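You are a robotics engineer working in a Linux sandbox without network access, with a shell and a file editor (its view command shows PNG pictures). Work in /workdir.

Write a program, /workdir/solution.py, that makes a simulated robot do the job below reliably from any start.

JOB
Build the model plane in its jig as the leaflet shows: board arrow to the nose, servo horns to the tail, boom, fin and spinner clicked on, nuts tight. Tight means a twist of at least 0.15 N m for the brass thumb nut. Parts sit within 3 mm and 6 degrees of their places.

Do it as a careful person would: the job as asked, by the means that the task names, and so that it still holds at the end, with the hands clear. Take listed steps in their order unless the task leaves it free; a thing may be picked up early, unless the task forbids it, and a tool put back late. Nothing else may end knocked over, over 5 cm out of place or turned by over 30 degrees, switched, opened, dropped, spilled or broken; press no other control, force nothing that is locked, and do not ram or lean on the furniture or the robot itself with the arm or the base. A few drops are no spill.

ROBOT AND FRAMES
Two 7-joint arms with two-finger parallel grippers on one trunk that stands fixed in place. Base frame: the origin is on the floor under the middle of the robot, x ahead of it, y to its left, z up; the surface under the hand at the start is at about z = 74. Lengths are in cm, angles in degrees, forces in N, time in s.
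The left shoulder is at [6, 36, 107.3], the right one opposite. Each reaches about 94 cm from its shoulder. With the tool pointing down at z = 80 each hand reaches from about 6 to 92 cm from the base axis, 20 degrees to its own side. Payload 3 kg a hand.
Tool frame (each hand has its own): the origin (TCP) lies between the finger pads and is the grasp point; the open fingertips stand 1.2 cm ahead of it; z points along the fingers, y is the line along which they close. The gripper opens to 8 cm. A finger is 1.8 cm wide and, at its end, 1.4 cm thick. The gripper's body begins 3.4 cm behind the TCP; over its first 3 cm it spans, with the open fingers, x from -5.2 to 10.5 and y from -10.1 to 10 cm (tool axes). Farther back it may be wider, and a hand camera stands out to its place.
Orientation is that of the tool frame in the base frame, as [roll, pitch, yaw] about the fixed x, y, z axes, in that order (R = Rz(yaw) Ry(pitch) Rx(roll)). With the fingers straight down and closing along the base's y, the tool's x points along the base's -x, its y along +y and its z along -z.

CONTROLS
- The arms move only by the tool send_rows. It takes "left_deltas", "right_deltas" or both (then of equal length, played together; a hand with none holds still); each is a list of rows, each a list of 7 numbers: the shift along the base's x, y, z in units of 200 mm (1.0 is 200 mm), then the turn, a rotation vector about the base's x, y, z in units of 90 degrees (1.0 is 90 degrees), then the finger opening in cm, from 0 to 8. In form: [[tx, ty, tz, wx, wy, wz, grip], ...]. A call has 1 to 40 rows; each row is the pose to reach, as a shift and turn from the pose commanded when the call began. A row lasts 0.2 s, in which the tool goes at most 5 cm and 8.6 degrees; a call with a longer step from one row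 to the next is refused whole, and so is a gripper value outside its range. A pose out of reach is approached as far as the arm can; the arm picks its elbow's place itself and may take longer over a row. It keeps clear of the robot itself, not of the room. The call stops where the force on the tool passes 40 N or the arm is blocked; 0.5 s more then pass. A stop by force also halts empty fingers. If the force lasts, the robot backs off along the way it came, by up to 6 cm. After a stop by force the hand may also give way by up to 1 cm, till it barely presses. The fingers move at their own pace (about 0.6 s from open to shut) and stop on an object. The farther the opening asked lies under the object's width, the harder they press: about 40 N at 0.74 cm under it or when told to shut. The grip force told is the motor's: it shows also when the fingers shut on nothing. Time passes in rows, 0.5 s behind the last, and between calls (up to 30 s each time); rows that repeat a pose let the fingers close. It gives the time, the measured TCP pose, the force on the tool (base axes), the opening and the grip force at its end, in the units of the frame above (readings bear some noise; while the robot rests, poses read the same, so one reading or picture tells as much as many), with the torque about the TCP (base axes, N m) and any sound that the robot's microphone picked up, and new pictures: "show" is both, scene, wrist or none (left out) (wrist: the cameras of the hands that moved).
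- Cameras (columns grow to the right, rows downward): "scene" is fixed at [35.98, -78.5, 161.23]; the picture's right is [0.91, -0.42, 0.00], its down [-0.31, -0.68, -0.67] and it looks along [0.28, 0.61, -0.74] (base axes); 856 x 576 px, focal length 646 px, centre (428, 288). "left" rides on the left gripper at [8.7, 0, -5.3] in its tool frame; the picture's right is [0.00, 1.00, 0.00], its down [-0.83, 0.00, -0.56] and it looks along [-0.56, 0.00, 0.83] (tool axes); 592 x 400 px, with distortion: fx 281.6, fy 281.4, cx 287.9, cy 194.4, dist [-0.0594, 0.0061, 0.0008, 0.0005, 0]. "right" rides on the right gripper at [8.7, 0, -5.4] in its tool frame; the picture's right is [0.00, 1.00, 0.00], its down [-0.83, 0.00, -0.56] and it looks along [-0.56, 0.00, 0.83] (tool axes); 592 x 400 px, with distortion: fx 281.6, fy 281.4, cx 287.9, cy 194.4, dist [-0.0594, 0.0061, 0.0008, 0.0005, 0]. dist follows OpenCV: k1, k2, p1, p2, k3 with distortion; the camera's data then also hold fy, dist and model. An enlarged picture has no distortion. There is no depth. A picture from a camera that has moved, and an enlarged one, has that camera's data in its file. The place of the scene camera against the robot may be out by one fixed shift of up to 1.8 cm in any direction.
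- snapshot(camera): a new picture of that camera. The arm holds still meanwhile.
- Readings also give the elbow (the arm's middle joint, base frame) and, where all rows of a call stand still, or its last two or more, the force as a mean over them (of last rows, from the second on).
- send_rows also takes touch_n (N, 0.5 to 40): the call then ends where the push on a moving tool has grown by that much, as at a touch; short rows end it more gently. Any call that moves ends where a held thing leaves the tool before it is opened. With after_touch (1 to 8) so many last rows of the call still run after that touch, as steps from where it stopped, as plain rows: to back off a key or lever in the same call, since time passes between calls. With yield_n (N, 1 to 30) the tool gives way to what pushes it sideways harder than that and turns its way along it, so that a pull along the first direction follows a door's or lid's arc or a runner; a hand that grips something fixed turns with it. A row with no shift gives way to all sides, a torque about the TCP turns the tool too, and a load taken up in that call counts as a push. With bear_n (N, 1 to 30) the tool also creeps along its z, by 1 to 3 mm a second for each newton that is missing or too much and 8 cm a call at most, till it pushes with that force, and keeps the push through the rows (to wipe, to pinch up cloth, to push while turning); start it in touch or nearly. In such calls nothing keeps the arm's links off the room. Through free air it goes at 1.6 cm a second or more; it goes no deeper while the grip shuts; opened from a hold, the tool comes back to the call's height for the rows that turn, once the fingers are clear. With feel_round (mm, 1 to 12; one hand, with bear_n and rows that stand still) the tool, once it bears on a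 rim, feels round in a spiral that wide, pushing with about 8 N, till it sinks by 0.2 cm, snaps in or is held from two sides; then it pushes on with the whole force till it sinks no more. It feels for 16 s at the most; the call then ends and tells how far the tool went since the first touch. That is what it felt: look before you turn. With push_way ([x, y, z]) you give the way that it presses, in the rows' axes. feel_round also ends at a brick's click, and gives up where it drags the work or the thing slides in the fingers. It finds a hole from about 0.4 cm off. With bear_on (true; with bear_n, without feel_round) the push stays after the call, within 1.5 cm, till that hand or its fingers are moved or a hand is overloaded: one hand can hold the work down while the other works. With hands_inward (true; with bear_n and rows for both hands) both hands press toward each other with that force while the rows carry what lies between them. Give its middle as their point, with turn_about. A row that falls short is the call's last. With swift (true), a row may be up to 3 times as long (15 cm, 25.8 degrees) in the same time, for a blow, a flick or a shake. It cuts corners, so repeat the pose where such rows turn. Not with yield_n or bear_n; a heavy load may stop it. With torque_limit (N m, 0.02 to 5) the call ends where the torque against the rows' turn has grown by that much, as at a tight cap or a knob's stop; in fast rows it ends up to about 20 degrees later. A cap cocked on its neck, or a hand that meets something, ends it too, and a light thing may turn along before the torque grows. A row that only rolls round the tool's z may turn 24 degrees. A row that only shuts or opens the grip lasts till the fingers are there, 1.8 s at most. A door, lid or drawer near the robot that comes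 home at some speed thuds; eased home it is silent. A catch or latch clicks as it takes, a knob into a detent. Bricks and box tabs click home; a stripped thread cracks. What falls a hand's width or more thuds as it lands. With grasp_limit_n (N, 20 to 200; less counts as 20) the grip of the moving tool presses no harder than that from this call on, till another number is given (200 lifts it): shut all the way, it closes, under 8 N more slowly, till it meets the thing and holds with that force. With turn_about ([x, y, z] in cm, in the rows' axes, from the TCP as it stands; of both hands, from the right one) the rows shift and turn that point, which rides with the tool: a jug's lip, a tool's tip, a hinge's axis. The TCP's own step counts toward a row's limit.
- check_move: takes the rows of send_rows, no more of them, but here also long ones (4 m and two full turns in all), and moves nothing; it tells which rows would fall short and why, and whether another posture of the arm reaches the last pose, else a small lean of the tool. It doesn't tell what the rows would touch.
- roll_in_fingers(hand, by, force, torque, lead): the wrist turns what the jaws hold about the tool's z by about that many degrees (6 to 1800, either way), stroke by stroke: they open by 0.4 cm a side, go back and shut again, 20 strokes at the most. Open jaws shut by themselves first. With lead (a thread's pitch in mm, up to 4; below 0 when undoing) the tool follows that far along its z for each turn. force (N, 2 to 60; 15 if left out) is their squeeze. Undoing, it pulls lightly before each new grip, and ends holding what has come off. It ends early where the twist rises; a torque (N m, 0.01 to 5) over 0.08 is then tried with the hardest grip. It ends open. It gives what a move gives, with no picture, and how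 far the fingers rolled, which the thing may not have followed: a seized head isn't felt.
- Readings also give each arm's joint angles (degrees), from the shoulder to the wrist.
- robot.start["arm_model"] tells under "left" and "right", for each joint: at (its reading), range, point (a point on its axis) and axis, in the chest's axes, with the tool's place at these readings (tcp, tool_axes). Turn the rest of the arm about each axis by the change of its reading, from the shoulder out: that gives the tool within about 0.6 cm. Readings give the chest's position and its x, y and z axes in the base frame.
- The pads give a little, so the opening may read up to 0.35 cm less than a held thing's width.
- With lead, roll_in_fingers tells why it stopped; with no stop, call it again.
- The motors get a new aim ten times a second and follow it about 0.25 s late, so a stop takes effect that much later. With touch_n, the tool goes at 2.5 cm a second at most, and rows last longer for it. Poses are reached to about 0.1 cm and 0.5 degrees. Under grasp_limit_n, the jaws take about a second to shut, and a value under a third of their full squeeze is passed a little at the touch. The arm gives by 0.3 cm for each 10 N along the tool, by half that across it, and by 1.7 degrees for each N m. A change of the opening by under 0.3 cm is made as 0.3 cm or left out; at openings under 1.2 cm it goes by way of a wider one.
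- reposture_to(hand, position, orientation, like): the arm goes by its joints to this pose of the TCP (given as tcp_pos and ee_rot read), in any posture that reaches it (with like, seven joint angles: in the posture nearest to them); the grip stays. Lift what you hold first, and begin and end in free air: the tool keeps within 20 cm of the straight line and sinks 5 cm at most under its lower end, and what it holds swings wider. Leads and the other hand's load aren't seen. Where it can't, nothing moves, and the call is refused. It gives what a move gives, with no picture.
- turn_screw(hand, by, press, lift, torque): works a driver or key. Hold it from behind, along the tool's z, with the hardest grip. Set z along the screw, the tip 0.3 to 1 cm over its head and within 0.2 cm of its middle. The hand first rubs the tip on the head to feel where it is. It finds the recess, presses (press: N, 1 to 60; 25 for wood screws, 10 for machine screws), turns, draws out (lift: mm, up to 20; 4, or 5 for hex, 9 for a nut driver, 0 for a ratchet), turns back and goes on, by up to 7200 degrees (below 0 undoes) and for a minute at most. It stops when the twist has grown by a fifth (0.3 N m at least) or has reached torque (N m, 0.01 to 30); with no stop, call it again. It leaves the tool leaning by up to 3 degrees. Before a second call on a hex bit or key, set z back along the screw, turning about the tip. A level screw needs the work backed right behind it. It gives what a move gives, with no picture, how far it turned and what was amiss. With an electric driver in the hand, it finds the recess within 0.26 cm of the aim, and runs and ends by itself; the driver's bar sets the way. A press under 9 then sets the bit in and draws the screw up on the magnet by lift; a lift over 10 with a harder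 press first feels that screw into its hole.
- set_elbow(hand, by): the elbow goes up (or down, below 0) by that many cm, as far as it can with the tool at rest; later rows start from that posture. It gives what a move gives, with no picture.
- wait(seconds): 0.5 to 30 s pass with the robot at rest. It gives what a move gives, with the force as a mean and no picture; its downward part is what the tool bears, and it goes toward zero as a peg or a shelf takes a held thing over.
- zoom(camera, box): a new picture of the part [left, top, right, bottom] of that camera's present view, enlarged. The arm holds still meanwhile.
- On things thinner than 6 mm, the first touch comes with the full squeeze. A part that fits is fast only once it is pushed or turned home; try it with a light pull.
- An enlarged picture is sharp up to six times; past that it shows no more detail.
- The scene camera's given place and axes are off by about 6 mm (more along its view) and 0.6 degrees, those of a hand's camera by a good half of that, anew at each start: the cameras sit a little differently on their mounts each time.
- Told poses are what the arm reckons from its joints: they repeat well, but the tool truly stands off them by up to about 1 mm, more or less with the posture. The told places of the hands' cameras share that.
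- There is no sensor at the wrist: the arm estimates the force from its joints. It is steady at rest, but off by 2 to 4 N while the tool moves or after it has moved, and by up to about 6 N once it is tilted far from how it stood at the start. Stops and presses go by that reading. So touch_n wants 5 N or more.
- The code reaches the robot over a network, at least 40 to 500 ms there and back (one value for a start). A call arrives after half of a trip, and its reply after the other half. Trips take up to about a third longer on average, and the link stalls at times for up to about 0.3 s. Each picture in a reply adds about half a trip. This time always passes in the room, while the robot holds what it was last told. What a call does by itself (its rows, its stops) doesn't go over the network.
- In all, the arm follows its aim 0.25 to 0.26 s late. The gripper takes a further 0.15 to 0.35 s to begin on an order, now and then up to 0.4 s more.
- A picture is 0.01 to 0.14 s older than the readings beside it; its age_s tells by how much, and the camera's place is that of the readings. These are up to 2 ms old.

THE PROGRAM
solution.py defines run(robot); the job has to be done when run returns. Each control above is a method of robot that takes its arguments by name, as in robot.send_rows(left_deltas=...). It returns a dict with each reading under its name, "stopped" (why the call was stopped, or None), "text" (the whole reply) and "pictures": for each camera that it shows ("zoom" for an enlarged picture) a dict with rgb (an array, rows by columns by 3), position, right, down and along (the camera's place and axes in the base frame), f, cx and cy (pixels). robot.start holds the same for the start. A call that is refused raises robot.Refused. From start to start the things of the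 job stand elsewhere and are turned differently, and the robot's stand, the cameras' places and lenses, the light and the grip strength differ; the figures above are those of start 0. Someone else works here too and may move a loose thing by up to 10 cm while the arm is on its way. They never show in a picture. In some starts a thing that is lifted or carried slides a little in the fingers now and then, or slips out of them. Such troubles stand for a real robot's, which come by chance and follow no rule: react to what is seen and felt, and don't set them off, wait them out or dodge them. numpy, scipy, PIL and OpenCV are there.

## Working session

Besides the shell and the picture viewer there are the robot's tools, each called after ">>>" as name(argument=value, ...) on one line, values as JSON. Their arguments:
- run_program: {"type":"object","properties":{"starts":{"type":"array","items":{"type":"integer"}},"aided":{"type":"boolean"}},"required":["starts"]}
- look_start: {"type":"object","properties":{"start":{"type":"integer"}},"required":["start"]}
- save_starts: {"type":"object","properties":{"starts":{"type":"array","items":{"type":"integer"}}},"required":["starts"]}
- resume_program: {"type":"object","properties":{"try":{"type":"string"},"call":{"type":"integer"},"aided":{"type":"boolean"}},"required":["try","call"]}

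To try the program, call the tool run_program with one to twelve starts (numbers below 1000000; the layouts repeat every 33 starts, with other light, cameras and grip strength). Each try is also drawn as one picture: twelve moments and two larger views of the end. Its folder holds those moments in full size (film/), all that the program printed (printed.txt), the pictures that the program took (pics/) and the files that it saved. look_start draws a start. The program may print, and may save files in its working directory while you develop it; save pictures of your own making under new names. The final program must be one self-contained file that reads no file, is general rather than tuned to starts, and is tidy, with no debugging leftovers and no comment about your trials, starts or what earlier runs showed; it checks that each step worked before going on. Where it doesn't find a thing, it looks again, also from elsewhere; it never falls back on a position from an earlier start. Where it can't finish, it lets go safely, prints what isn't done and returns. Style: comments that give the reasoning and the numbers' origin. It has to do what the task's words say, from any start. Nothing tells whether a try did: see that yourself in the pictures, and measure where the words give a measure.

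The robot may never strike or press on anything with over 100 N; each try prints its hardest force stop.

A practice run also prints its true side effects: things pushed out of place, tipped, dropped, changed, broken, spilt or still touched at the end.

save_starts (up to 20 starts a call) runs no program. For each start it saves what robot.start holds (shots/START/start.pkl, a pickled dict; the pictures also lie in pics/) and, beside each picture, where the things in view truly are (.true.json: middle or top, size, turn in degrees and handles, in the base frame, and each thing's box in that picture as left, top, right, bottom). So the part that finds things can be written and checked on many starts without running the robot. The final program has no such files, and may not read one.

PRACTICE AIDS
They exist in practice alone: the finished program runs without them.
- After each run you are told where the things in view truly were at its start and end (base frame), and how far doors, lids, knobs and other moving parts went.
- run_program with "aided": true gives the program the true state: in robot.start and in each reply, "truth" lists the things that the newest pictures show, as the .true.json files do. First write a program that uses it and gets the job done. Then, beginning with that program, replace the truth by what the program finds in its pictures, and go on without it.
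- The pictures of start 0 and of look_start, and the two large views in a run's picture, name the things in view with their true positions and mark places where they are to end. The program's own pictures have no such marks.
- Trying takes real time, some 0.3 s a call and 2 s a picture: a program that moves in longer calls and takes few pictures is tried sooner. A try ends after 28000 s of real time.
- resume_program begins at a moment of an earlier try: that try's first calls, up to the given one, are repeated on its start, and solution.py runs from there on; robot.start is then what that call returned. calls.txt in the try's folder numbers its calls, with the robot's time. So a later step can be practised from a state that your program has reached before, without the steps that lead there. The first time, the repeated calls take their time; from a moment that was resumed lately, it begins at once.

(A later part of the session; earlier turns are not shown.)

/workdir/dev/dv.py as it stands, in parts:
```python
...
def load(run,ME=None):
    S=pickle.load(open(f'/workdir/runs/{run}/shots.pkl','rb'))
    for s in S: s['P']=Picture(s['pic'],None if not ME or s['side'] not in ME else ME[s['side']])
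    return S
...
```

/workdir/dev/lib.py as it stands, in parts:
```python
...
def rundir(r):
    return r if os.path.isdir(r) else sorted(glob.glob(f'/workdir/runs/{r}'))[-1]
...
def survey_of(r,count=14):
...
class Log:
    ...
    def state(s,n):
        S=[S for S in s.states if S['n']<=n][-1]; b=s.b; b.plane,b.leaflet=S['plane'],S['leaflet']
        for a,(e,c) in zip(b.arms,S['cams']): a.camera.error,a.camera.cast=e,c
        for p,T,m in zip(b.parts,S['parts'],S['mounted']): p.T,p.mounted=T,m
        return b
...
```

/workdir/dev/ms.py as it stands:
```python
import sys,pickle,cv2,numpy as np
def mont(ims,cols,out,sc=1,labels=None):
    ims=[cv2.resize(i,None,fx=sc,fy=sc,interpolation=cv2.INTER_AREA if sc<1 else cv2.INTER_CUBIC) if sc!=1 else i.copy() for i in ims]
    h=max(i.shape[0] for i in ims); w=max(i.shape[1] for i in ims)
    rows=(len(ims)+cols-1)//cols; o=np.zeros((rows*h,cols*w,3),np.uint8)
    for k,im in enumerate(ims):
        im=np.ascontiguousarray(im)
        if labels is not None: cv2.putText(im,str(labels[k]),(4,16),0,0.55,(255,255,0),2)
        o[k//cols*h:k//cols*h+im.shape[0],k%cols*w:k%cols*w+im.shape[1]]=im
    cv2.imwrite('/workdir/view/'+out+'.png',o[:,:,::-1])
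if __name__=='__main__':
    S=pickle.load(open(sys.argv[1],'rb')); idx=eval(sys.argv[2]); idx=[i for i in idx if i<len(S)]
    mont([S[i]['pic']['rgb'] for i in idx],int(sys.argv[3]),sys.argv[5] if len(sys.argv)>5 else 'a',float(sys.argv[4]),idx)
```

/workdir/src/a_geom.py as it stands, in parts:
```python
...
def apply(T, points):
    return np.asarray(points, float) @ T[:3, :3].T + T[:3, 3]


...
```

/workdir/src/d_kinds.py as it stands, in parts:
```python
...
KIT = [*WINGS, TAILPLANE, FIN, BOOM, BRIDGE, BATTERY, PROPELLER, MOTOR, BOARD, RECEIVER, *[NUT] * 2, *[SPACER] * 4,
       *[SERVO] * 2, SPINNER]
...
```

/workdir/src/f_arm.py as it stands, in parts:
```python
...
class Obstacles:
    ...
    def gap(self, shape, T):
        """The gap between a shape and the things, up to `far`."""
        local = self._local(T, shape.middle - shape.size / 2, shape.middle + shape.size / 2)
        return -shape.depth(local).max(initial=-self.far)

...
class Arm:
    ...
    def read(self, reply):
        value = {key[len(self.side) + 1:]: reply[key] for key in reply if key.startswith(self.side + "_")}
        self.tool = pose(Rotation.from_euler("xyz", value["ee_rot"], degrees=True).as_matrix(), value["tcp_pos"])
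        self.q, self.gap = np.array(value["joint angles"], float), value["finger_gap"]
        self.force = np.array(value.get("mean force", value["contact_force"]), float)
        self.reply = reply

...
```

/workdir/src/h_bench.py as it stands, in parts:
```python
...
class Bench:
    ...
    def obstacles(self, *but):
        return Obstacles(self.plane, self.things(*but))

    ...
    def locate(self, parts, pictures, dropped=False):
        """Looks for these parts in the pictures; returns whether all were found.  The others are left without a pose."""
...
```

View /workdir/view/a.png

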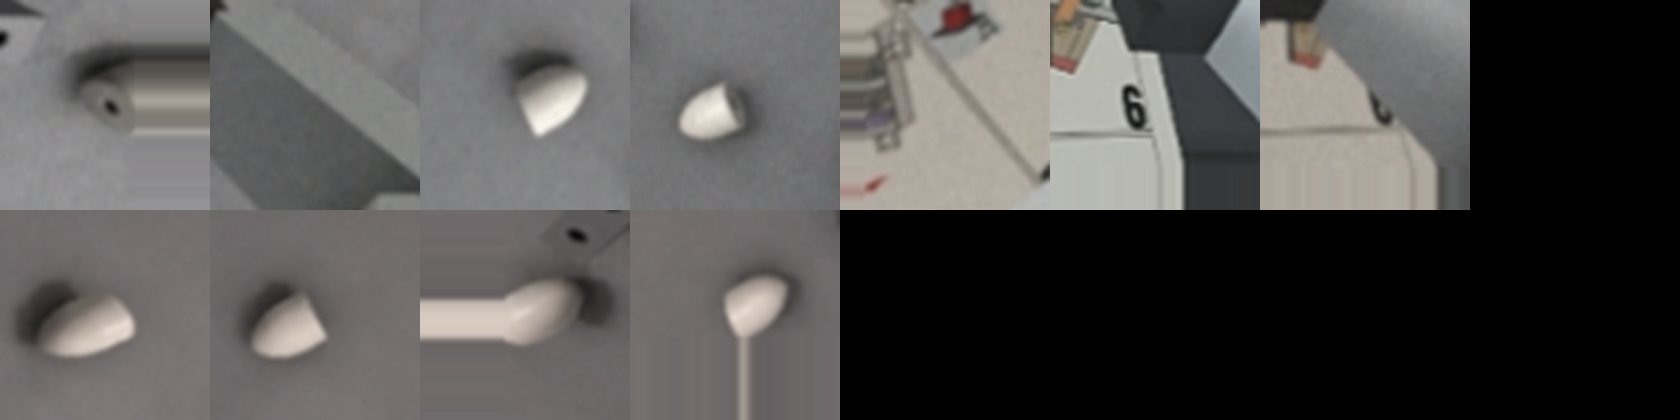

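```bash
cd /workdir && grep propeller runs/032_start50/log.txt | cut -c1-150; cat dev/k5.py; cat src/c_vision.py
```

```text
30 propeller          merit 0.61 0.73/0.74 [86.3  36.77 73.98 -0.02 -0.06 18.07]
30 propeller          merit 0.11 0.74/0.88 [ 69.02   3.52  74.07   0.    -0.   -88.62]
30 propeller          merit 0.10 0.74/0.38 [ 74.04  -3.48  73.9    0.01  -0.04 176.73]
"locate on recorded surveys against the truth of save_starts; rewrites state.pkl"
exec(open('/workdir/dev/lib.py').read())
import re
NAME={'servo':'tail servo','receiver':'purple receiver','battery':'yellow battery','spacer':'blue spacer','board':'controller board','boom':'tail boom','tailplane':'cardboard tailplane','fin':'cardboard fin','bridge':'wing bridge','thumb nut':'brass thumb nut','motor':'red motor','propeller':'small propeller'}
def truth(n):
    out={}
    for f in glob.glob(f'/workdir/shots/{n%33}/pics/*.true.json'):
        d=json.load(open(f)); d=d['things'] if isinstance(d,dict) else d
        for t in d:
            m=[v for k,v in t.items() if k=='centre']
            if m: out[t['name'],tuple(m[0])]=t
    return out
for r in sys.argv[1:]:
    t0=time.time(); b,first,P=survey_of(r); lines=[]; b.log=lambda *a:lines.append(' '.join(map(str,a))); b.plane=b.find_jig(first); b.calibrate(P); b.leaflet=b.find_leaflet(P); b.locate(b.parts,P)
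    tr=truth(int(r.split('start')[1])); bad=[]
    for p in b.parts:
        if p.T is None: bad.append(p.kind.name+' MISSING'); continue
        c=[np.array(m) for (n,m) in tr if n==NAME.get(p.kind.name,p.kind.name) or p.kind.name in n]; m=apply(p.T,p.shape.middle)
        d=min([np.linalg.norm((x-m)[:2]) for x in c],default=-1)
        if d>.6 and (len(c)>=sum(q.kind is p.kind for q in b.parts)): bad.append('%s %.1f'%(p.kind.name,d))
    print(r,'%.0fs'%(time.time()-t0),bad,flush=True); open(rundir(r)+'/locate.txt','w').write('\n'.join(lines))
    pickle.dump(dict(plane=b.plane,leaflet=b.leaflet,cams=[(a.camera.error,a.camera.cast) for a in b.arms],parts=[p.T for p in b.parts]),open(rundir(r)+'/state.pkl','wb'))


# ----------------------------------------------------------------------------------------------
# Pictures, and fitting a shape's edges to them.
# ----------------------------------------------------------------------------------------------

# Colours against the bare table's (which counts as grey of value 1): hue and its tolerance in degrees,
# then the spans of saturation and value.  Taken from the parts' pixels under different lights.
PAINTS = {"white": (0, 180, -1, 0.2, 1.27, 99), "black": (0, 180, -1, 2, 0, 0.42), "slate": (0, 180, -1, 0.22, 0.25, 0.78),
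          "grey": (0, 180, -1, 0.22, 0.3, 0.88), "yellow": (47, 9, 0.5, 2, 0.3, 99), "brass": (46, 10, 0.42, 2, 0.2, 99),
          "orange": (19, 8, 0.42, 2, 0.3, 99), "red": (0, 11, 0.42, 2, 0.25, 99), "card": (31, 8, 0.24, 0.54, 0.6, 99),
          "wood": (32, 10, 0.26, 0.7, 0.25, 99), "purple": (262, 20, 0.17, 2, 0.3, 99), "blue": (221, 17, 0.35, 2, 0.25, 99),
          "mint": (135, 28, 0.11, 0.4, 0.8, 99), "green": (138, 22, 0.36, 2, 0.3, 99)}


def ramp(value, edge, width):
    return np.clip((value - edge) / width + 0.5, 0, 1)


class Camera:
    """What is known about one camera: how it sits against its told place, and how it shows the table's grey."""

    def __init__(self):
        self.error, self.cast = np.eye(4), None


class Picture:
    """One picture as from a plain pinhole camera.  T is the camera's pose: x right, y down, z ahead."""

    def __init__(self, data, camera, hand=()):
        rgb = np.ascontiguousarray(data["rgb"][:, :, :3])
        self.height, self.width = rgb.shape[:2]
        # The told centre counts from the picture's corner, OpenCV from the first pixel's middle.
        self.f, self.centre = float(data["f"]), np.array([data["cx"], data["cy"]], float) - 0.5
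        if data.get("dist") is not None:
            K = np.array([[self.f, 0, self.centre[0]], [0, data.get("fy", self.f), self.centre[1]], [0, 0, 1]])
            plain = K.copy()
            plain[1, 1] = self.f
            maps = cv2.initUndistortRectifyMap(K, np.array(data["dist"], float), None, plain,
                                               (self.width, self.height), cv2.CV_32FC1)
            rgb = cv2.remap(rgb, *maps, cv2.INTER_CUBIC, borderMode=cv2.BORDER_REPLICATE)
        self.rgb, self.camera, self.hand = rgb, camera, list(hand)
        axes = np.array([data["right"], data["down"], data["along"]], float).T
        self.told = pose(Rotation.from_matrix(axes).as_matrix(), data["position"])

    @property
    def T(self):
        return self.told @ self.camera.error

    @property
    def eye(self):
        return self.T[:3, 3]

    @cached_property
    def smooth(self):
        return cv2.GaussianBlur(self.rgb.astype(np.float32), (0, 0), 0.8)

    def scale(self, point):
        """Pixels to the cm at that point."""
        return self.f / max(apply(inv(self.T), point)[2], 3)

    def pixels(self, local):
        """Where points given in the camera's frame show."""
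        return self.centre + self.f * local[..., :2] / np.maximum(local[..., 2:], 1e-3)

    def project(self, points):
        return self.pixels(apply(inv(self.T), points))

    def inside(self, uv, border=0):
        return (uv[..., 0] >= border) & (uv[..., 0] <= self.width - 1 - border) \
            & (uv[..., 1] >= border) & (uv[..., 1] <= self.height - 1 - border)

    def on_level(self, uv, z):
        """The points at height z that show at these pixels."""
        uv = np.asarray(uv, float)
        rays = np.concatenate([(uv - self.centre) / self.f, np.ones(uv.shape[:-1] + (1,))], -1) @ self.T[:3, :3].T
        return self.eye + rays * (z - self.eye[2]) / np.minimum(rays[..., 2:], -1e-3)

    def covered(self, things, grown=0):
        """A mask of the pixels that these (shape, pose) pairs cover, grown by so many pixels."""
        mask = np.zeros((self.height, self.width), np.uint8)
        for shape, T in things:
            M = inv(self.T) @ T
            for solid in shape.solids:
                local = apply(M, solid.points)
                front, back = local[local[:, 2] >= 1], local[local[:, 2] < 1]
                if len(front):
                    # What reaches behind the camera is cut off 1 cm ahead of it.
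                    cuts = front[:, None] + (back - front[:, None]) * (front[:, None, 2:] - 1) / (front[:, None, 2:] - back[:, 2:])
                    uv = self.pixels(np.vstack([front, cuts.reshape(-1, 3)]))
                    cv2.fillConvexPoly(mask, cv2.convexHull((uv * 8).astype(np.int32)), 1, cv2.LINE_8, 3)
        return cv2.dilate(mask, np.ones((2 * grown + 1,) * 2, np.uint8)) > 0

    def paints(self, hidden):
        """For each paint, how well each pixel agrees with it (0 to 255).  Most of what isn't hidden is table."""
        rgb = cv2.GaussianBlur(self.rgb.astype(np.float32), (0, 0), 0.6) + 1
        few, bare = rgb[::6, ::6], ~hidden[::6, ::6] | hidden.all()
        if self.camera.cast is None:
            self.camera.cast = np.median(few[bare] / few[bare].mean(1, keepdims=True), axis=0)
        few = few / self.camera.cast
        bare &= np.ptp(few, axis=2) < 0.2 * few.max(2)
        # The table's brightness varies with shadows: take the median over a third of a radian round each pixel.
        level = np.where(bare, few.max(2), np.median(few.max(2)[bare]) if bare.any() else 128)
        if self.f < 700:
            level = cv2.medianBlur(np.clip(level, 1, 255).astype(np.uint8), int(self.f / 36) * 2 + 1)
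            level = cv2.resize(level.astype(np.float32), (self.width, self.height))[..., None]
        else:
            level = np.float32(np.median(level))
        hue, saturation, value = cv2.split(cv2.cvtColor(rgb / self.camera.cast / level, cv2.COLOR_RGB2HSV))
        return {name: (255 * ramp(tolerance, np.abs((hue - h + 180) % 360 - 180), 5 if tolerance < 180 else 1e-3)
                       * ramp(saturation, s0, 0.08) * ramp(s1, saturation, 0.08)
                       * ramp(value, v0, 0.15 * v0 + 1e-3) * ramp(v1, value, 0.15)).astype(np.uint8)
                for name, (h, tolerance, s0, s1, v0, v1) in PAINTS.items()}


class Trace:
    """The edges of a shape that should show in a picture, and the steps in colour found beside them.

    `reach` is how many pixels to either side are searched; `others` are (shape, pose) pairs that may hide it.
    """

    def __init__(self, picture, shape, T, reach, others=(), most=500, region=None):
        self.picture = picture
        M = inv(picture.T) @ T
        eye = inv(M)[:3, 3]
        rays = unit(eye - shape.at)
        c1, c2 = np.sum(shape.n1 * rays, 1), np.sum(shape.n2 * rays, 1)
        i = np.flatnonzero(np.where(shape.smooth, c1 * c2 < 0, np.maximum(c1, c2) > 0.1))
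        if region is not None:
            i = i[region(shape.at[i])]
        local = apply(M, shape.at[i])
        uv = picture.pixels(local)
        seen = (local[:, 2] > 1) & picture.inside(uv, 4)
        i, local, uv = i[seen], local[seen], uv[seen]
        tangent = picture.pixels(local + shape.along[i] @ M[:3, :3].T * shape.length[i, None]) - uv
        run = np.cumsum(np.linalg.norm(tangent, axis=1))
        spacing = max(2.5, run[-1] / (1.5 * most)) if len(run) else 1
        pick = np.flatnonzero(np.diff(np.floor(run / spacing), prepend=0) > 0)
        pick = pick[~shape.hides(eye, shape.at[i[pick]])]
        for other, place in [*others, *picture.hand]:
            N = inv(place) @ T
            pick = pick[~other.hides(apply(N, eye), apply(N, shape.at[i[pick]]), other.slack)]
        self.index = i[pick]
        self.at, self.uv, self.tangent = shape.at[self.index], uv[pick], unit(tangent[pick])
        self.outline = (c1 * c2)[self.index] < 0
        self.normal = self.tangent[:, ::-1] * (1, -1)
        self._search(int(np.ceil(reach)) + 1)

    def _search(self, reach, keep=4):
        n = len(self.at)
        self.offset, self.strength = np.zeros((n, keep)), np.zeros((n, keep))
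        if not n:
            return
        s = np.arange(-reach - 1, reach + 2)
        line = self.uv[:, None] + s[None, :, None] * self.normal[:, None]
        profile = sum(cv2.remap(self.picture.smooth, (line + k * self.tangent[:, None]).astype(np.float32), None,
                                cv2.INTER_LINEAR, borderMode=cv2.BORDER_REPLICATE) for k in (-1.5, 0, 1.5)) / 3
        step = np.linalg.norm(profile[:, 2:] - profile[:, :-2], axis=2) / (2 * np.sqrt(3))
        before, here, after = step[:, :-2], step[:, 1:-1], step[:, 2:]
        # A peak counts by how far it stands over its flanks, which leaves out soft shadows.
        padded = np.pad(step, ((0, 0), (3, 3)), mode="edge")
        flank = (padded[:, 1:-7] + padded[:, 7:-1]) / 2
        peak = np.where((here >= before) & (here > after), np.maximum(here - 0.7 * flank, 0), 0)
        best = np.argsort(-peak, axis=1)[:, :keep]
        fine = 0.5 * (before - after) / np.minimum(before - 2 * here + after, -1e-6)
        rows = np.arange(n)[:, None]
        self.offset[:, :best.shape[1]] = best - (reach - 1) + np.clip(fine[rows, best], -0.5, 0.5)
        # Grain gives steps of under 1 grey level a pixel; from about 4 on, a step is surely an edge.
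        self.strength[:, :best.shape[1]] = peak[rows, best] ** 2 / (peak[rows, best] ** 2 + 2.0 ** 2)

    def misfit(self, M, sigma):
        """For the shape at pose M in the camera's frame: each point's distance to its edge in pixels,
        how much to trust that, and the distance's derivative by the point's place in the camera's frame."""
        local = apply(M, self.at)
        moved = np.sum((self.picture.pixels(local) - self.uv) * self.normal, 1)
        gaps = self.offset - moved[:, None]
        chance = self.strength * np.exp(-0.5 * (gaps / sigma) ** 2)
        total = chance.sum(1)
        gap = (chance * gaps).sum(1) / (total + 1e-12)
        scale = self.picture.f / local[:, 2:]
        slope = np.c_[self.normal * scale, -np.sum(self.normal * local[:, :2], 1, keepdims=True) * scale / local[:, 2:]]
        return gap, total / (total + 0.25), slope

    def support(self, M, sigma=1.0):
        """For each point, how surely an edge lies within about sigma pixels of it (0 to 1)."""
        moved = np.sum((self.picture.pixels(apply(M, self.at)) - self.uv) * self.normal, 1)
        return (self.strength * np.exp(-0.5 * ((self.offset - moved[:, None]) / sigma) ** 2)).max(1)


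class Fit:
    """A shape's pose, moved so that its edges fall on those in the pictures.

    `spread` says how far off the pose T may be: three shifts and three angles, in `axes`, about `pivot`.
    `slack` is how far beside each edge to search (cm).  Afterwards `T` is the pose, `moved` the nudge that led
    to it, `covariance` that nudge's, and `support` the share of the `count` edge points that were found.
    """

    def __init__(self, shape, T, pictures, spread, slack, axes=np.eye(4), pivot=None, others=(), region=None):
        middle = apply(T, shape.middle) if pivot is None else pivot
        spread = np.r_[spread[:3], np.radians(spread[3:])]
        self.T, self.frame, self.moved, self.covariance = T, pose(axes, middle), np.zeros(6), np.diag(spread ** 2)
        self.support, self.count = 0.0, 0
        reach = slack
        while True:
            traces = [Trace(p, shape, self.T, min(reach * p.scale(middle) + 2, 70), others, region=region) for p in pictures]
            traces = [t for t in traces if len(t.at) >= 8]
            if not traces:
                return
            # The shapes are right to about 0.15 mm, and no edge is found to better than a pixel.
            floor = [max(1.0, 0.015 * t.picture.scale(middle)) for t in traces]
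            sigmas = [max(low, reach * t.picture.scale(middle) / 3) for low, t in zip(floor, traces)]
            if reach == slack:
                self.moved = self._guess(traces, sigmas, spread, slack)
                sigmas = [max(low, sigma / 2) for low, sigma in zip(floor, sigmas)]
            for _ in range(5):
                self.T = self.frame @ nudge(self.moved) @ inv(self.frame) @ T
                H, b = np.diag(spread ** -2), -self.moved / spread ** 2
                for t, sigma in zip(traces, sigmas):
                    gap, trust, J = self._slopes(t, sigma)
                    # Errors along an edge go together: a picture is worth some 40 separate measurements.
                    weight = trust * min(1, 40 / len(gap)) / (sigma / 2) ** 2
                    # An outline that is 0.06 mm too wide all round shows just like one that is nearer.
                    swell = np.sum(unit(t.uv - t.uv.mean(0)) * t.normal, 1) * 0.006 * t.picture.scale(middle)
                    pull = (J - np.outer(swell, (swell * weight) @ J) / (swell ** 2 @ weight + 1)).T * weight
                    H, b = H + pull @ J, b + pull @ gap
                self.moved += np.linalg.solve(H, b)
            self.T = self.frame @ nudge(self.moved) @ inv(self.frame) @ T
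            if reach < slack and sigmas == floor:
                break
            reach /= 2.5
        found = np.concatenate([t.support(inv(t.picture.T) @ self.T, 1.3 * sigma) for t, sigma in zip(traces, sigmas)])
        self.support, self.count, self.covariance = found.mean(), len(found), np.linalg.inv(H)

    def _slopes(self, trace, sigma):
        to_camera = inv(trace.picture.T)
        gap, trust, slope = trace.misfit(to_camera @ self.T, sigma)
        slope = slope @ (to_camera @ self.frame)[:3, :3]
        return gap, trust, np.c_[slope, np.cross(apply(inv(self.frame) @ self.T, trace.at) - self.moved[:3], slope)]

    def _guess(self, traces, sigmas, spread, slack):
        """The best of many trial nudges, lest an edge be drawn to its neighbour."""
        lever = np.linalg.norm(apply(inv(self.frame) @ self.T, traces[0].at), axis=1).mean()
        size = np.minimum(spread, slack / 2 / np.array([1, 1, 1, lever, lever, lever]))
        draws = size * np.random.default_rng(0).normal(size=(600, 6)) * np.linspace(0, 1.2, 600)[:, None] ** 0.5
        score = -0.5 * np.sum((draws / spread) ** 2, 1)
        for t, sigma in zip(traces, sigmas):
            few = slice(None, None, len(t.at) // 150 + 1)
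            moved = draws @ self._slopes(t, sigma)[2][few].T
            near = t.strength[few] * np.exp(-2 * ((t.offset[few] - moved[..., None]) / sigma) ** 2)
            score += near.max(2).mean(1) * min(len(t.at), 100)
        return draws[score.argmax()]
```

```bash
cd /workdir && cat > dev/k8.py <<'EOF'
"evidence of all candidate places on recorded surveys"
exec(open('/workdir/dev/k5.py').read().split("for r in sys.argv")[0])
for r in sys.argv[1:]:
    b,first,P=survey_of(r); S=pickle.load(open(rundir(r)+'/state.pkl','rb')); b.plane,b.leaflet=S['plane'],S['leaflet']
    for a,(e,c) in zip(b.arms,S['cams']): a.camera.error,a.camera.cast=e,c
    rows=[]
    def log(*a):
        f=sys._getframe(1).f_locals; fit=f['places'][-1][1]; share=[s for x,s in f['fits'] if x is fit][0]
        rows.append((r,f['kind'].name,f['most'],share,fit.support,fit.count,apply(fit.T,f['kind'].shape.middle),b.obstacles().gap(f['kind'].shape,fit.T)))
    b.log=log; b.locate(b.parts,P); pickle.dump(rows,open(rundir(r)+'/rows.pkl','wb'))
EOF
ls -d runs/03[012]_* runs/017* runs/018* | sed 's/runs\///' > dev/surveys.txt; time (cat dev/surveys.txt | xargs -P2 -n3 python dev/k8.py); cat > dev/k9.py <<'EOF'
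exec(open('/workdir/dev/lib.py').read())
T=[];F=[]
for r in open('/workdir/dev/surveys.txt').read().split():
    S=pickle.load(open(rundir(r)+'/state.pkl','rb')); true=[(k.name,apply(P,k.shape.middle)) for k,P in zip(KIT,S['parts']) if P is not None]
    if r=='032_start48': true=[t for t in true if t[0]!='spinner']+[('spinner',np.array([54.8,-48.3,75]))]
    if r=='032_start50': true=[t for t in true if t[0]!='propeller']+[('propeller',np.array([86.3,36.8,74.5]))]
    for row in pickle.load(open(rundir(r)+'/rows.pkl','rb')):
        (T if any(n==row[1] and np.linalg.norm((m-row[6])[:2])<1.5 for n,m in true) else F).append(row)
f=lambda x:'%s %s m%.2f sh%.2f su%.2f n%d g%.1f'%(x[0][-7:],x[1][:8],*x[2:6],x[7])
print(len(T),len(F)); print('weak true:'); [print('  ',f(x)) for x in sorted(T,key=lambda x:x[2])[:14]]
print('low support:'); [print('  ',f(x)) for x in sorted(T,key=lambda x:x[4])[:6]]
print('strong false:'); [print('  ',f(x)) for x in sorted(F,key=lambda x:-x[4]-x[2]) if x[4]>.4 and x[7]>-.4][:25]
EOF
python dev/k9.py
```

```text
461 166
weak true:
   start35 spinner m0.15 sh0.88 su0.83 n9 g2.5
   start35 spinner m0.18 sh0.90 su0.85 n8 g2.5
   start42 spinner m0.18 sh0.87 su0.56 n20 g2.5
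   start55 battery m0.19 sh0.78 su0.68 n102 g2.5
   start50 servo m0.19 sh0.79 su0.51 n182 g2.5
   start51 battery m0.19 sh0.87 su0.86 n107 g2.5
   start45 spinner m0.20 sh0.63 su0.78 n143 g2.5
   start54 motor m0.20 sh0.64 su0.77 n365 g2.5
   start39 servo m0.22 sh0.74 su0.60 n267 g2.5
   start38 servo m0.22 sh0.73 su0.63 n224 g2.2
   start53 servo m0.23 sh0.77 su0.61 n233 g2.5
   start48 servo m0.23 sh0.75 su0.65 n232 g2.3
   start53 battery m0.23 sh0.90 su0.89 n125 g2.5
   start51 servo m0.24 sh0.72 su0.62 n295 g2.5
low support:
   start50 servo m0.19 sh0.79 su0.51 n182 g2.5
   start34 receiver m0.80 sh0.92 su0.54 n156 g2.5
   start42 spinner m0.18 sh0.87 su0.56 n20 g2.5
   start46 servo m0.72 sh0.72 su0.56 n666 g2.1
   _start3 receiver m0.92 sh0.95 su0.57 n154 g2.5
   start39 receiver m0.87 sh0.92 su0.57 n146 g2.5
strong false:
   start41 boom m1.32 sh0.80 su0.42 n1032 g0.6
   start35 tailplan m0.84 sh0.79 su0.47 n703 g-0.1
   start40 boom m0.91 sh0.74 su0.40 n941 g-0.1
   start35 spinner m0.53 sh0.68 su0.61 n110 g2.5
   start50 propelle m0.11 sh0.74 su0.88 n72 g-0.3
   start48 boom m0.48 sh0.62 su0.47 n1027 g2.5
   start39 spinner m0.10 sh0.74 su0.82 n9 g2.5
   start47 boom m0.49 sh0.65 su0.41 n783 g-0.0
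   start39 spinner m0.06 sh0.68 su0.83 n10 g2.5
   start48 spinner m0.05 sh0.73 su0.80 n9 g2.5
   start52 spinner m0.42 sh0.81 su0.41 n120 g0.9
   start48 propelle m0.18 sh0.71 su0.64 n100 g2.5
   start52 spinner m0.14 sh0.80 su0.65 n24 g2.5
   start38 propelle m0.18 sh0.76 su0.60 n115 g2.5
   start41 spinner m0.13 sh0.82 su0.64 n10 g2.5
   start49 propelle m0.23 sh0.81 su0.52 n126 g2.5
   _start3 propelle m0.16 sh0.80 su0.55 n87 g2.5
   start53 propelle m0.16 sh0.79 su0.55 n107 g2.5
   start77 propelle m0.17 sh0.72 su0.53 n172 g2.5
   start42 propelle m0.08 sh0.75 su0.60 n85 g-0.2
   start46 propelle m0.16 sh0.87 su0.53 n79 g2.5
   start55 propelle m0.13 sh0.71 su0.55 n131 g2.5
   start54 spinner m0.03 sh0.61 su0.65 n13 g2.5
   start77 propelle m0.21 sh0.80 su0.45 n121 g2.5
   start37 propelle m0.16 sh0.88 su0.50 n89 g2.5
   start40 propelle m0.06 sh0.60 su0.58 n112 g2.5
   start42 propelle m0.10 sh0.72 su0.55 n108 g2.5
   start53 propelle m0.16 sh0.65 su0.47 n196 g2.5
   start46 battery m0.14 sh0.72 su0.48 n117 g2.5
   start55 propelle m0.18 sh0.85 su0.44 n109 g2.5
   start37 propelle m0.17 sh0.78 su0.45 n58 g2.5
   start48 propelle m0.11 sh0.78 su0.49 n54 g2.5
   start42 spinner m0.10 sh0.56 su0.50 n144 g2.5
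   start35 propelle m0.18 sh0.75 su0.41 n213 g-0.2
   start54 propelle m0.10 sh0.76 su0.46 n204 g-0.2
   start43 propelle m0.11 sh0.77 su0.41 n147 g-0.3
   start49 propelle m0.07 sh0.67 su0.43 n204 g-0.2
   start38 propelle m0.05 sh0.67 su0.44 n142 g-0.2
real	1m46.445s
user	3m21.504s
sys	0m1.145s
```

```bash
cd /workdir && wc -l src/*.py && ls dev && cat src/h_bench.py
```

```text
   224 src/a_geom.py
   167 src/b_kit.py
   251 src/c_vision.py
   110 src/d_find.py
   162 src/d_kinds.py
   128 src/e_chain.py
   172 src/f_arm.py
   108 src/g_grip.py
   244 src/h_bench.py
   446 src/i_plan.py
   361 src/j_job.py
  2373 total
F23.pkl
base0.py
build.py
cal1011.pkl
cal3.pkl
cal3b.pkl
dv.py
e1.py
e2.py
e3.py
e4.py
e5.py
e6.py
e7.py
ed.py
f1.py
f2.py
f3.py
fus.pkl
g1.py
g10.py
g2.py
g3.py
g4.py
g5.py
g6.py
g7.py
g8.py
g9.py
h1.py
h2.py
h3.py
h4.py
h5.py
h6.py
h7.py
jig.pkl
k1.py
k2.py
k3.py
k4.py
k5.py
k6.py
k7.py
k8.py
k9.py
kin0.py
l11.pkl
lg.py
lib.py
m1.py
m2.py
m3.py
m4.py
m5.py
m6.py
m7.py
m8.py
m9.py
mont.py
ms.py
p1.py
p2.py
p3.py
p4.py
parts.pkl
pv.py
q1.py
r1.py
r2.py
r3.py
rec.py
resume.py
s1.py
s2.py
s3.py
s4.py
s5.py
sf.py
sims.sh
surveys.txt
t1.py
x1.py


# ----------------------------------------------------------------------------------------------
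# The bench: what stands where, and free moves between those things.
# ----------------------------------------------------------------------------------------------

TABLE = 74.0
STAND = Shape(FUSELAGE.solids + JIG.solids, step=0.2)


def looking(arm, eye, at, up):
    """The tool pose that puts the arm's camera at `eye`, looking at a point, with the picture's top toward `up`."""
    along = unit(np.subtract(at, eye))
    right = unit(np.cross(along, up))
    return pose(np.c_[right, np.cross(along, right), along], eye) @ inv(arm.mount @ arm.camera.error)


class Bench:
    def __init__(self, robot):
        self.robot = robot
        self.arms = [Arm(robot, side) for side in ("left", "right")]
        self.plane, self.leaflet, self.parts = None, None, [Part(kind) for kind in KIT]

    def things(self, *but):
        fixed = [(FUSELAGE, self.plane), (JIG, self.plane), (NEXT_BENCH, self.plane), (LEAFLET, self.leaflet)]
        return [(shape, T) for shape, T in fixed + [(p.shape, p.T) for p in self.parts if p not in but] if T is not None]

    def obstacles(self, *but):
        return Obstacles(self.plane, self.things(*but))

    def log(self, *words):
        print(*words)

    def other(self, arm):
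        return self.arms[arm is self.arms[0]]

    def room(self, arm, T, q, obstacles, opening, load=None):
        """The least gap round an arm in this posture, while the other is parked; `load` is (shape, pose in the tool)."""
        other = self.other(arm)
        # The balls are generous, and the fingertips end 1.2 cm ahead of the TCP.
        gaps = [*obstacles.hand_gaps(T, opening), T[2, 3] - self.plane[2, 3] - 1.2,
                obstacles.arm_gap(arm.chain.balls(q), other.balls(other.parked)) + 2.5]
        if load is not None:
            shape, place = load[0], T @ load[1]
            gaps += [obstacles.gap(shape, place), apply(place, shape.points)[:, 2].min() - self.plane[2, 3]]
        return min(gaps)

    def way_out(self, arm, T, start, *among):
        """The nearest pose and posture with 2 cm of room that a straight line leads to from these, or None."""
        least = self.room(arm, T, start, *among)
        if least >= 2:
            return T, start
        back, aside = -T[:3, 2], self.plane[:3, 1] * np.sign(apply(inv(self.plane), T[:3, 3])[1])
        for way in unit([Z, Z + back, back, Z + aside, Z + 3 * aside, Z + unit(arm.chain.shoulder - T[:3, 3])]):
            q = start
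            for distance in (0.6, 1.3, *np.arange(2.1, 18, 1.2)):
                here, last = shift(*distance * way) @ T, q
                q = arm.chain.posture(here, last, 1)[0]
                room = -1 if q is None or np.abs(q - last).max() > 25 else self.room(arm, here, q, *among)
                if room >= 2:
                    return here, q
                if room < min(least - 0.05, 0.25):
                    break
        return None

    def route(self, arm, start, end, *among):
        """Poses and postures that lead from start to end, or None.  The first and the last leg are straight; between
        them the arm goes by its joints, on a path that is known to about a cm, and as low as there is room."""
        def raised(T, q, z):
            # Far out, the arm can only rise by drawing in as well.
            for back in (0, 3, 6, 10):
                high = shift(*back * unit((arm.chain.shoulder - T[:3, 3]) * (1, 1, 0)) + (0, 0, z - T[2, 3])) @ T
                posture = arm.chain.posture(high, q)[0]
                if posture is not None:
                    return high, posture
            return None, None

        first, last = self.way_out(arm, *start, *among), self.room(arm, *end, *among) > -0.2 and self.way_out(arm, *end, *among)
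        for z in self.plane[2, 3] + np.array([0, 12, 16, 20, 25, 30, 36]) if first and last else ():
            way = [first] + [raised(T, q, z) for T, q in (first, last) if z > T[2, 3] + 1] + [last]
            if all(q is not None for _, q in way):
                path = np.vstack([np.linspace(a, b, int(np.abs(b - a)[:6].sum() / 3 + abs(b - a)[6] / 8) + 2)
                                  for (_, a), (_, b) in zip(way, way[1:])])
                if all(self.room(arm, arm.chain.forward(q), q, *among) > 1.5 for k in range(5) for q in path[k::5]):
                    return way + [end]
        return None

    def travel(self, arm, T, q=None, part=None):
        """Takes the arm, and the part that it may hold, through free air to the pose T."""
        q = arm.chain.posture(T)[0] if q is None else q
        load = None if part is None else (part.shape, part.in_hand)
        among = self.obstacles(part), arm.gap, load
        way = q is not None and self.route(arm, (arm.aim, arm.q), (T, q), *among)
        if not way and q is not None:
            legs = [self.route(arm, *ends, *among) for ends in itertools.pairwise([(arm.aim, arm.q), (arm.parking, arm.parked), (T, q)])]
            way = all(legs) and legs[0][:-1] + legs[1][1:]
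        if not way:
            raise Trouble(f"no free way for the {arm.side} arm")
        arm.go(way[0][0])
        for place, posture in way[1:-1]:
            arm.swing_to(posture, place)
        arm.go(T)

    def park(self, arm):
        if np.linalg.norm((arm.tool - arm.parking)[:3, 3]) > 1:
            self.travel(arm, arm.parking, arm.parked)

    def find_jig(self, pictures):
        """The plane's frame, from the jig's wood and then from the edges of jig and fuselage."""
        views = [View(picture, []) for picture in pictures]
        wood = Pattern(Shape(JIG.solids + [box(-13, 13, -4.5, 4.5, 6.58, 9.13, "lid")]), np.eye(4), "wood", 700)
        # The task gives the table's height; the jig stands before the robot with the nose to its right.
        trials = np.array(list(itertools.product(range(40, 86, 2), range(-30, 41, 2), np.radians(range(-110, -69, 8)))))
        right, seen = wood.agreement(views, trials, TABLE)
        best = trials[np.argmax(right - 0.4 * seen)]
        _, share, T = max(wood.search(views, best, TABLE, best[2:]), default=(0, 0, np.eye(4)))
        fit = Fit(STAND, T, pictures, (1, 1, 0.3, 1e-3, 1e-3, 3), 1.2)
        return fit.T if share > 0.45 and fit.support > 0.42 else None

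    def stations(self, arm):
        """Where the camera takes stock: over both sides of the jig, then close to the fuselage from three sides."""
        s = 1 if arm.side == "right" else -1
        outer, inner, mid = 37 * s - 3, 12 * s - 3, 3 * s
        return [((outer, -19, 40), (outer, -15, 0), -Y), ((inner, -19, 40), (inner, -15, 0), -Y),
                ((mid, -11, 27), (mid, 0, 8), -Y), ((mid + 11 * s, 0, 27), (mid, 0, 8), s * X),
                ((mid, 10, 27), (mid, 0, 8), Y), ((inner, 16, 36), (inner, 13, 0), Y), ((outer, 16, 36), (outer, 13, 0), Y)]

    def look_from(self, arm, eye, at, up):
        """Takes the camera there, or as far toward there as the arm goes with ease; returns whether it went."""
        obstacles = self.obstacles()
        for back, rise in sorted(itertools.product(np.arange(0, 20, 2.5), (0, 4, 8)), key=sum):
            T = looking(arm, eye + back * unit((arm.chain.shoulder - eye) * (1, 1, 0)) + rise * Z, at, up)
            q, strain = arm.chain.posture(T)
            if strain < 4 and self.room(arm, T, q, obstacles, arm.gap) >= 2 \
                    and self.route(arm, (arm.aim, arm.q), (T, q), obstacles, arm.gap):
                self.travel(arm, T, q)
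                return True
        return False

    def survey(self, round):
        """Pictures of the whole table.  Later rounds look from aside, behind and under what hid a thing before."""
        pictures, aside = [], np.array([(0, 0, 0), (7, -9, -2), (-7, 5, -2)][round])
        for arm in self.arms:
            self.park(self.other(arm))
            arm.jaws(8)
            for eye, at, up in self.stations(arm):
                if self.look_from(arm, *apply(self.plane, [eye + aside, at]), self.plane[:3, :3] @ up):
                    pictures.append(arm.picture())
        return pictures

    def calibrate(self, pictures):
        """Finds the plane's frame and both cameras' true mounts from the fuselage as each picture shows it."""
        cameras = [arm.camera for arm in self.arms]
        for slack in (2.0, 0.5, 0.3):
            # The task gives the mounts' scatter, and that the table is level and at z = 74.
            spread = np.r_[9, 9, 0.1, 1e-5, 1e-5, 1, np.tile([0.4, 0.4, 0.6, 0.007, 0.007, 0.007], 2)]
            so_far = np.r_[0, 0, self.plane[2, 3] - TABLE, 0, 0, 0,
                           np.ravel([(camera.error[:3, 3], rotvec(camera.error)) for camera in cameras])]
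            sightings = []
            for picture in pictures:
                fit = Fit(STAND, self.plane, [picture], (1, 1, 1, 1, 1, 1), slack, pivot=self.plane[:3, 3])
                if fit.support > 0.5 and fit.count > 150:
                    # A camera that truly sits elsewhere shows the fuselage moved the other way.
                    M = inv(fit.frame) @ picture.T
                    by_mount = np.block([[M[:3, :3], np.cross(M[:3, 3], M[:3, :3], axis=0)], [np.zeros((3, 3)), M[:3, :3]]])
                    J = np.hstack([np.eye(6)] + [-by_mount * (picture.camera is camera) for camera in cameras])
                    # The arm's own reckoning is off by some 0.6 mm and 0.08 degrees, differently in each posture.
                    wobble = by_mount @ np.diag([0.06] * 3 + [0.0014] * 3)
                    sightings.append((J, fit.moved, np.linalg.inv(fit.covariance + wobble @ wobble.T)))
            step = np.zeros(18)
            for k in range(4):
                H, b = np.diag(spread ** -2), -so_far / spread ** 2
                for J, moved, weight in sightings:
                    rest = moved - J @ step
                    weight = weight / (1 + rest @ weight @ rest / 12) if k else weight
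                    H, b = H + J.T @ weight @ J, b + J.T @ weight @ moved
                step = np.linalg.solve(H, b)
            self.plane = shift(*step[:3]) @ self.plane @ turn(Z, np.degrees(step[5]))
            for camera, error in zip(cameras, step[6:].reshape(2, 6)):
                camera.error = camera.error @ nudge(error)
        self.log("cal", len(sightings), show(self.plane), [show(c.error) for c in cameras], "rest", np.std([(m - J @ step)[:3] for J, m, _ in sightings], 0))
        return all(sum(J[:, k:k + 6].any() for J, _, _ in sightings) >= 3 for k in (6, 12))

    def find_leaflet(self, pictures):
        """The leaflet's pose: its face is white, and it stands behind the jig."""
        views = [View(picture, [(STAND, self.plane)]) for picture in pictures]
        face = apply(turn(X, 58), [(x, y, 0) for x in np.arange(-20.5, 21) for y in (0.5, 1.5, 3)]
                     + [(s * 20.5, y, 0) for s in SIDES for y in range(4, 14)])
        beside = [(x, y, 0) for x in np.arange(-20.5, 21) for y in (-0.5, -1.5)] \
            + [(s * x, y, 0) for s in SIDES for x in (21.5, 22.5) for y in np.arange(0, 4, 0.4)]
        trials = [self.plane @ shift(x, y, 0) @ turn(Z, a) for x in range(-12, 9) for y in np.arange(17, 31, 0.5) for a in range(-6, 7, 2)]
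        contrast = np.zeros(len(trials))
        for points, sign in ((face, 1), (beside, -1)):
            points = np.array([apply(T, points) for T in trials])
            white, seen = np.sum([view.sample(0, points) for view in views], 0).sum(2)
            contrast += sign * white / (seen + 1)
        fit = Fit(LEAFLET, trials[contrast.argmax()], pictures, (1, 1, 0.05, 0.1, 0.1, 2), 1.0, others=[(STAND, self.plane)],
                  region=lambda points: points[:, 1] < 0.63 * points[:, 2] + 0.1)
        self.log("leaflet", contrast.max(), fit.support, show(inv(self.plane) @ fit.T))
        return fit.T if contrast.max() > 0.15 and fit.support > 0.6 else None

    def on_table(self, point):
        x, y, _ = apply(inv(self.plane), point)
        return -64 < x < 54 and -43 < y < 43

    def settle(self, part, T, pictures, slack):
        """Fits a part that lies on the table to the edges in these pictures."""
        near = [p for p in pictures if p.inside(p.project(apply(T, part.shape.middle)), -20)]
        near = sorted(near, key=lambda p: -p.scale(T[:3, 3]))[:5]
        tilt = 4 if part.kind is SPINNER else 0.1
        fit = Fit(part.shape, T, near, (slack, slack, 0.05, tilt, tilt, 60 * slack / part.shape.radius), slack,
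                  others=self.things(part))
        fit.T = part.kind.levelled(fit.T)
        return fit

    def locate(self, parts, pictures, dropped=False):
        """Looks for these parts in the pictures; returns whether all were found.  The others are left without a pose."""
        for part in parts:
            part.T = None
        views = [View(picture, self.things()) for picture in pictures]
        for kind in dict.fromkeys(part.kind for part in parts):
            wanted = [part for part in parts if part.kind is kind]
            patterns = itertools.chain(*kind.patterns[:None if dropped else kind.usual])
            found = [(merit, share, T, apply(T, kind.shape.middle))
                     for merit, share, T in candidates(patterns, views, self.plane[2, 3], self.on_table) if share > 0.55]
            places = []
            while found and len(places) < len(wanted) + 3:
                # Colours tell the place; whether it is this part, and which way it lies, its edges tell better.
                most, _, _, middle = found[0]
                here = [np.linalg.norm(f[3] - middle) < max(0.5 * kind.shape.radius, 1.0) for f in found]
                rivals = []
                for merit, share, T, _ in itertools.compress(found, here):
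                    if merit > 0.6 * most and len(rivals) < 6 and not any(kind.same(T, other, 0.5, 8) for _, other in rivals):
                        rivals.append((share, T))
                found = [f for f, taken in zip(found, here) if not taken]
                fits = [(self.settle(wanted[0], T, pictures, 0.6), share) for share, T in rivals]
                places.append(max(((fit.support + 0.7 * share + 0.1 * min(most, 1), fit) for fit, share in fits), key=lambda f: f[0]))
                self.log(f"{kind.name:18s} merit {most:.2f}", " ".join(f"{s:.2f}/{f.support:.2f}" for f, s in fits), show(places[-1][1].T))
            for _, fit in sorted(places, key=lambda f: -f[0]):
                if wanted and fit.support > 0.4 and self.obstacles().gap(kind.shape, fit.T) > -0.4:
                    wanted.pop(0).T = kind.grounded(fit.T, self.plane[2, 3])
                    for view in views:
                        view.strike(kind.shape, fit.T)
        return all(part.T is not None for part in parts)
```

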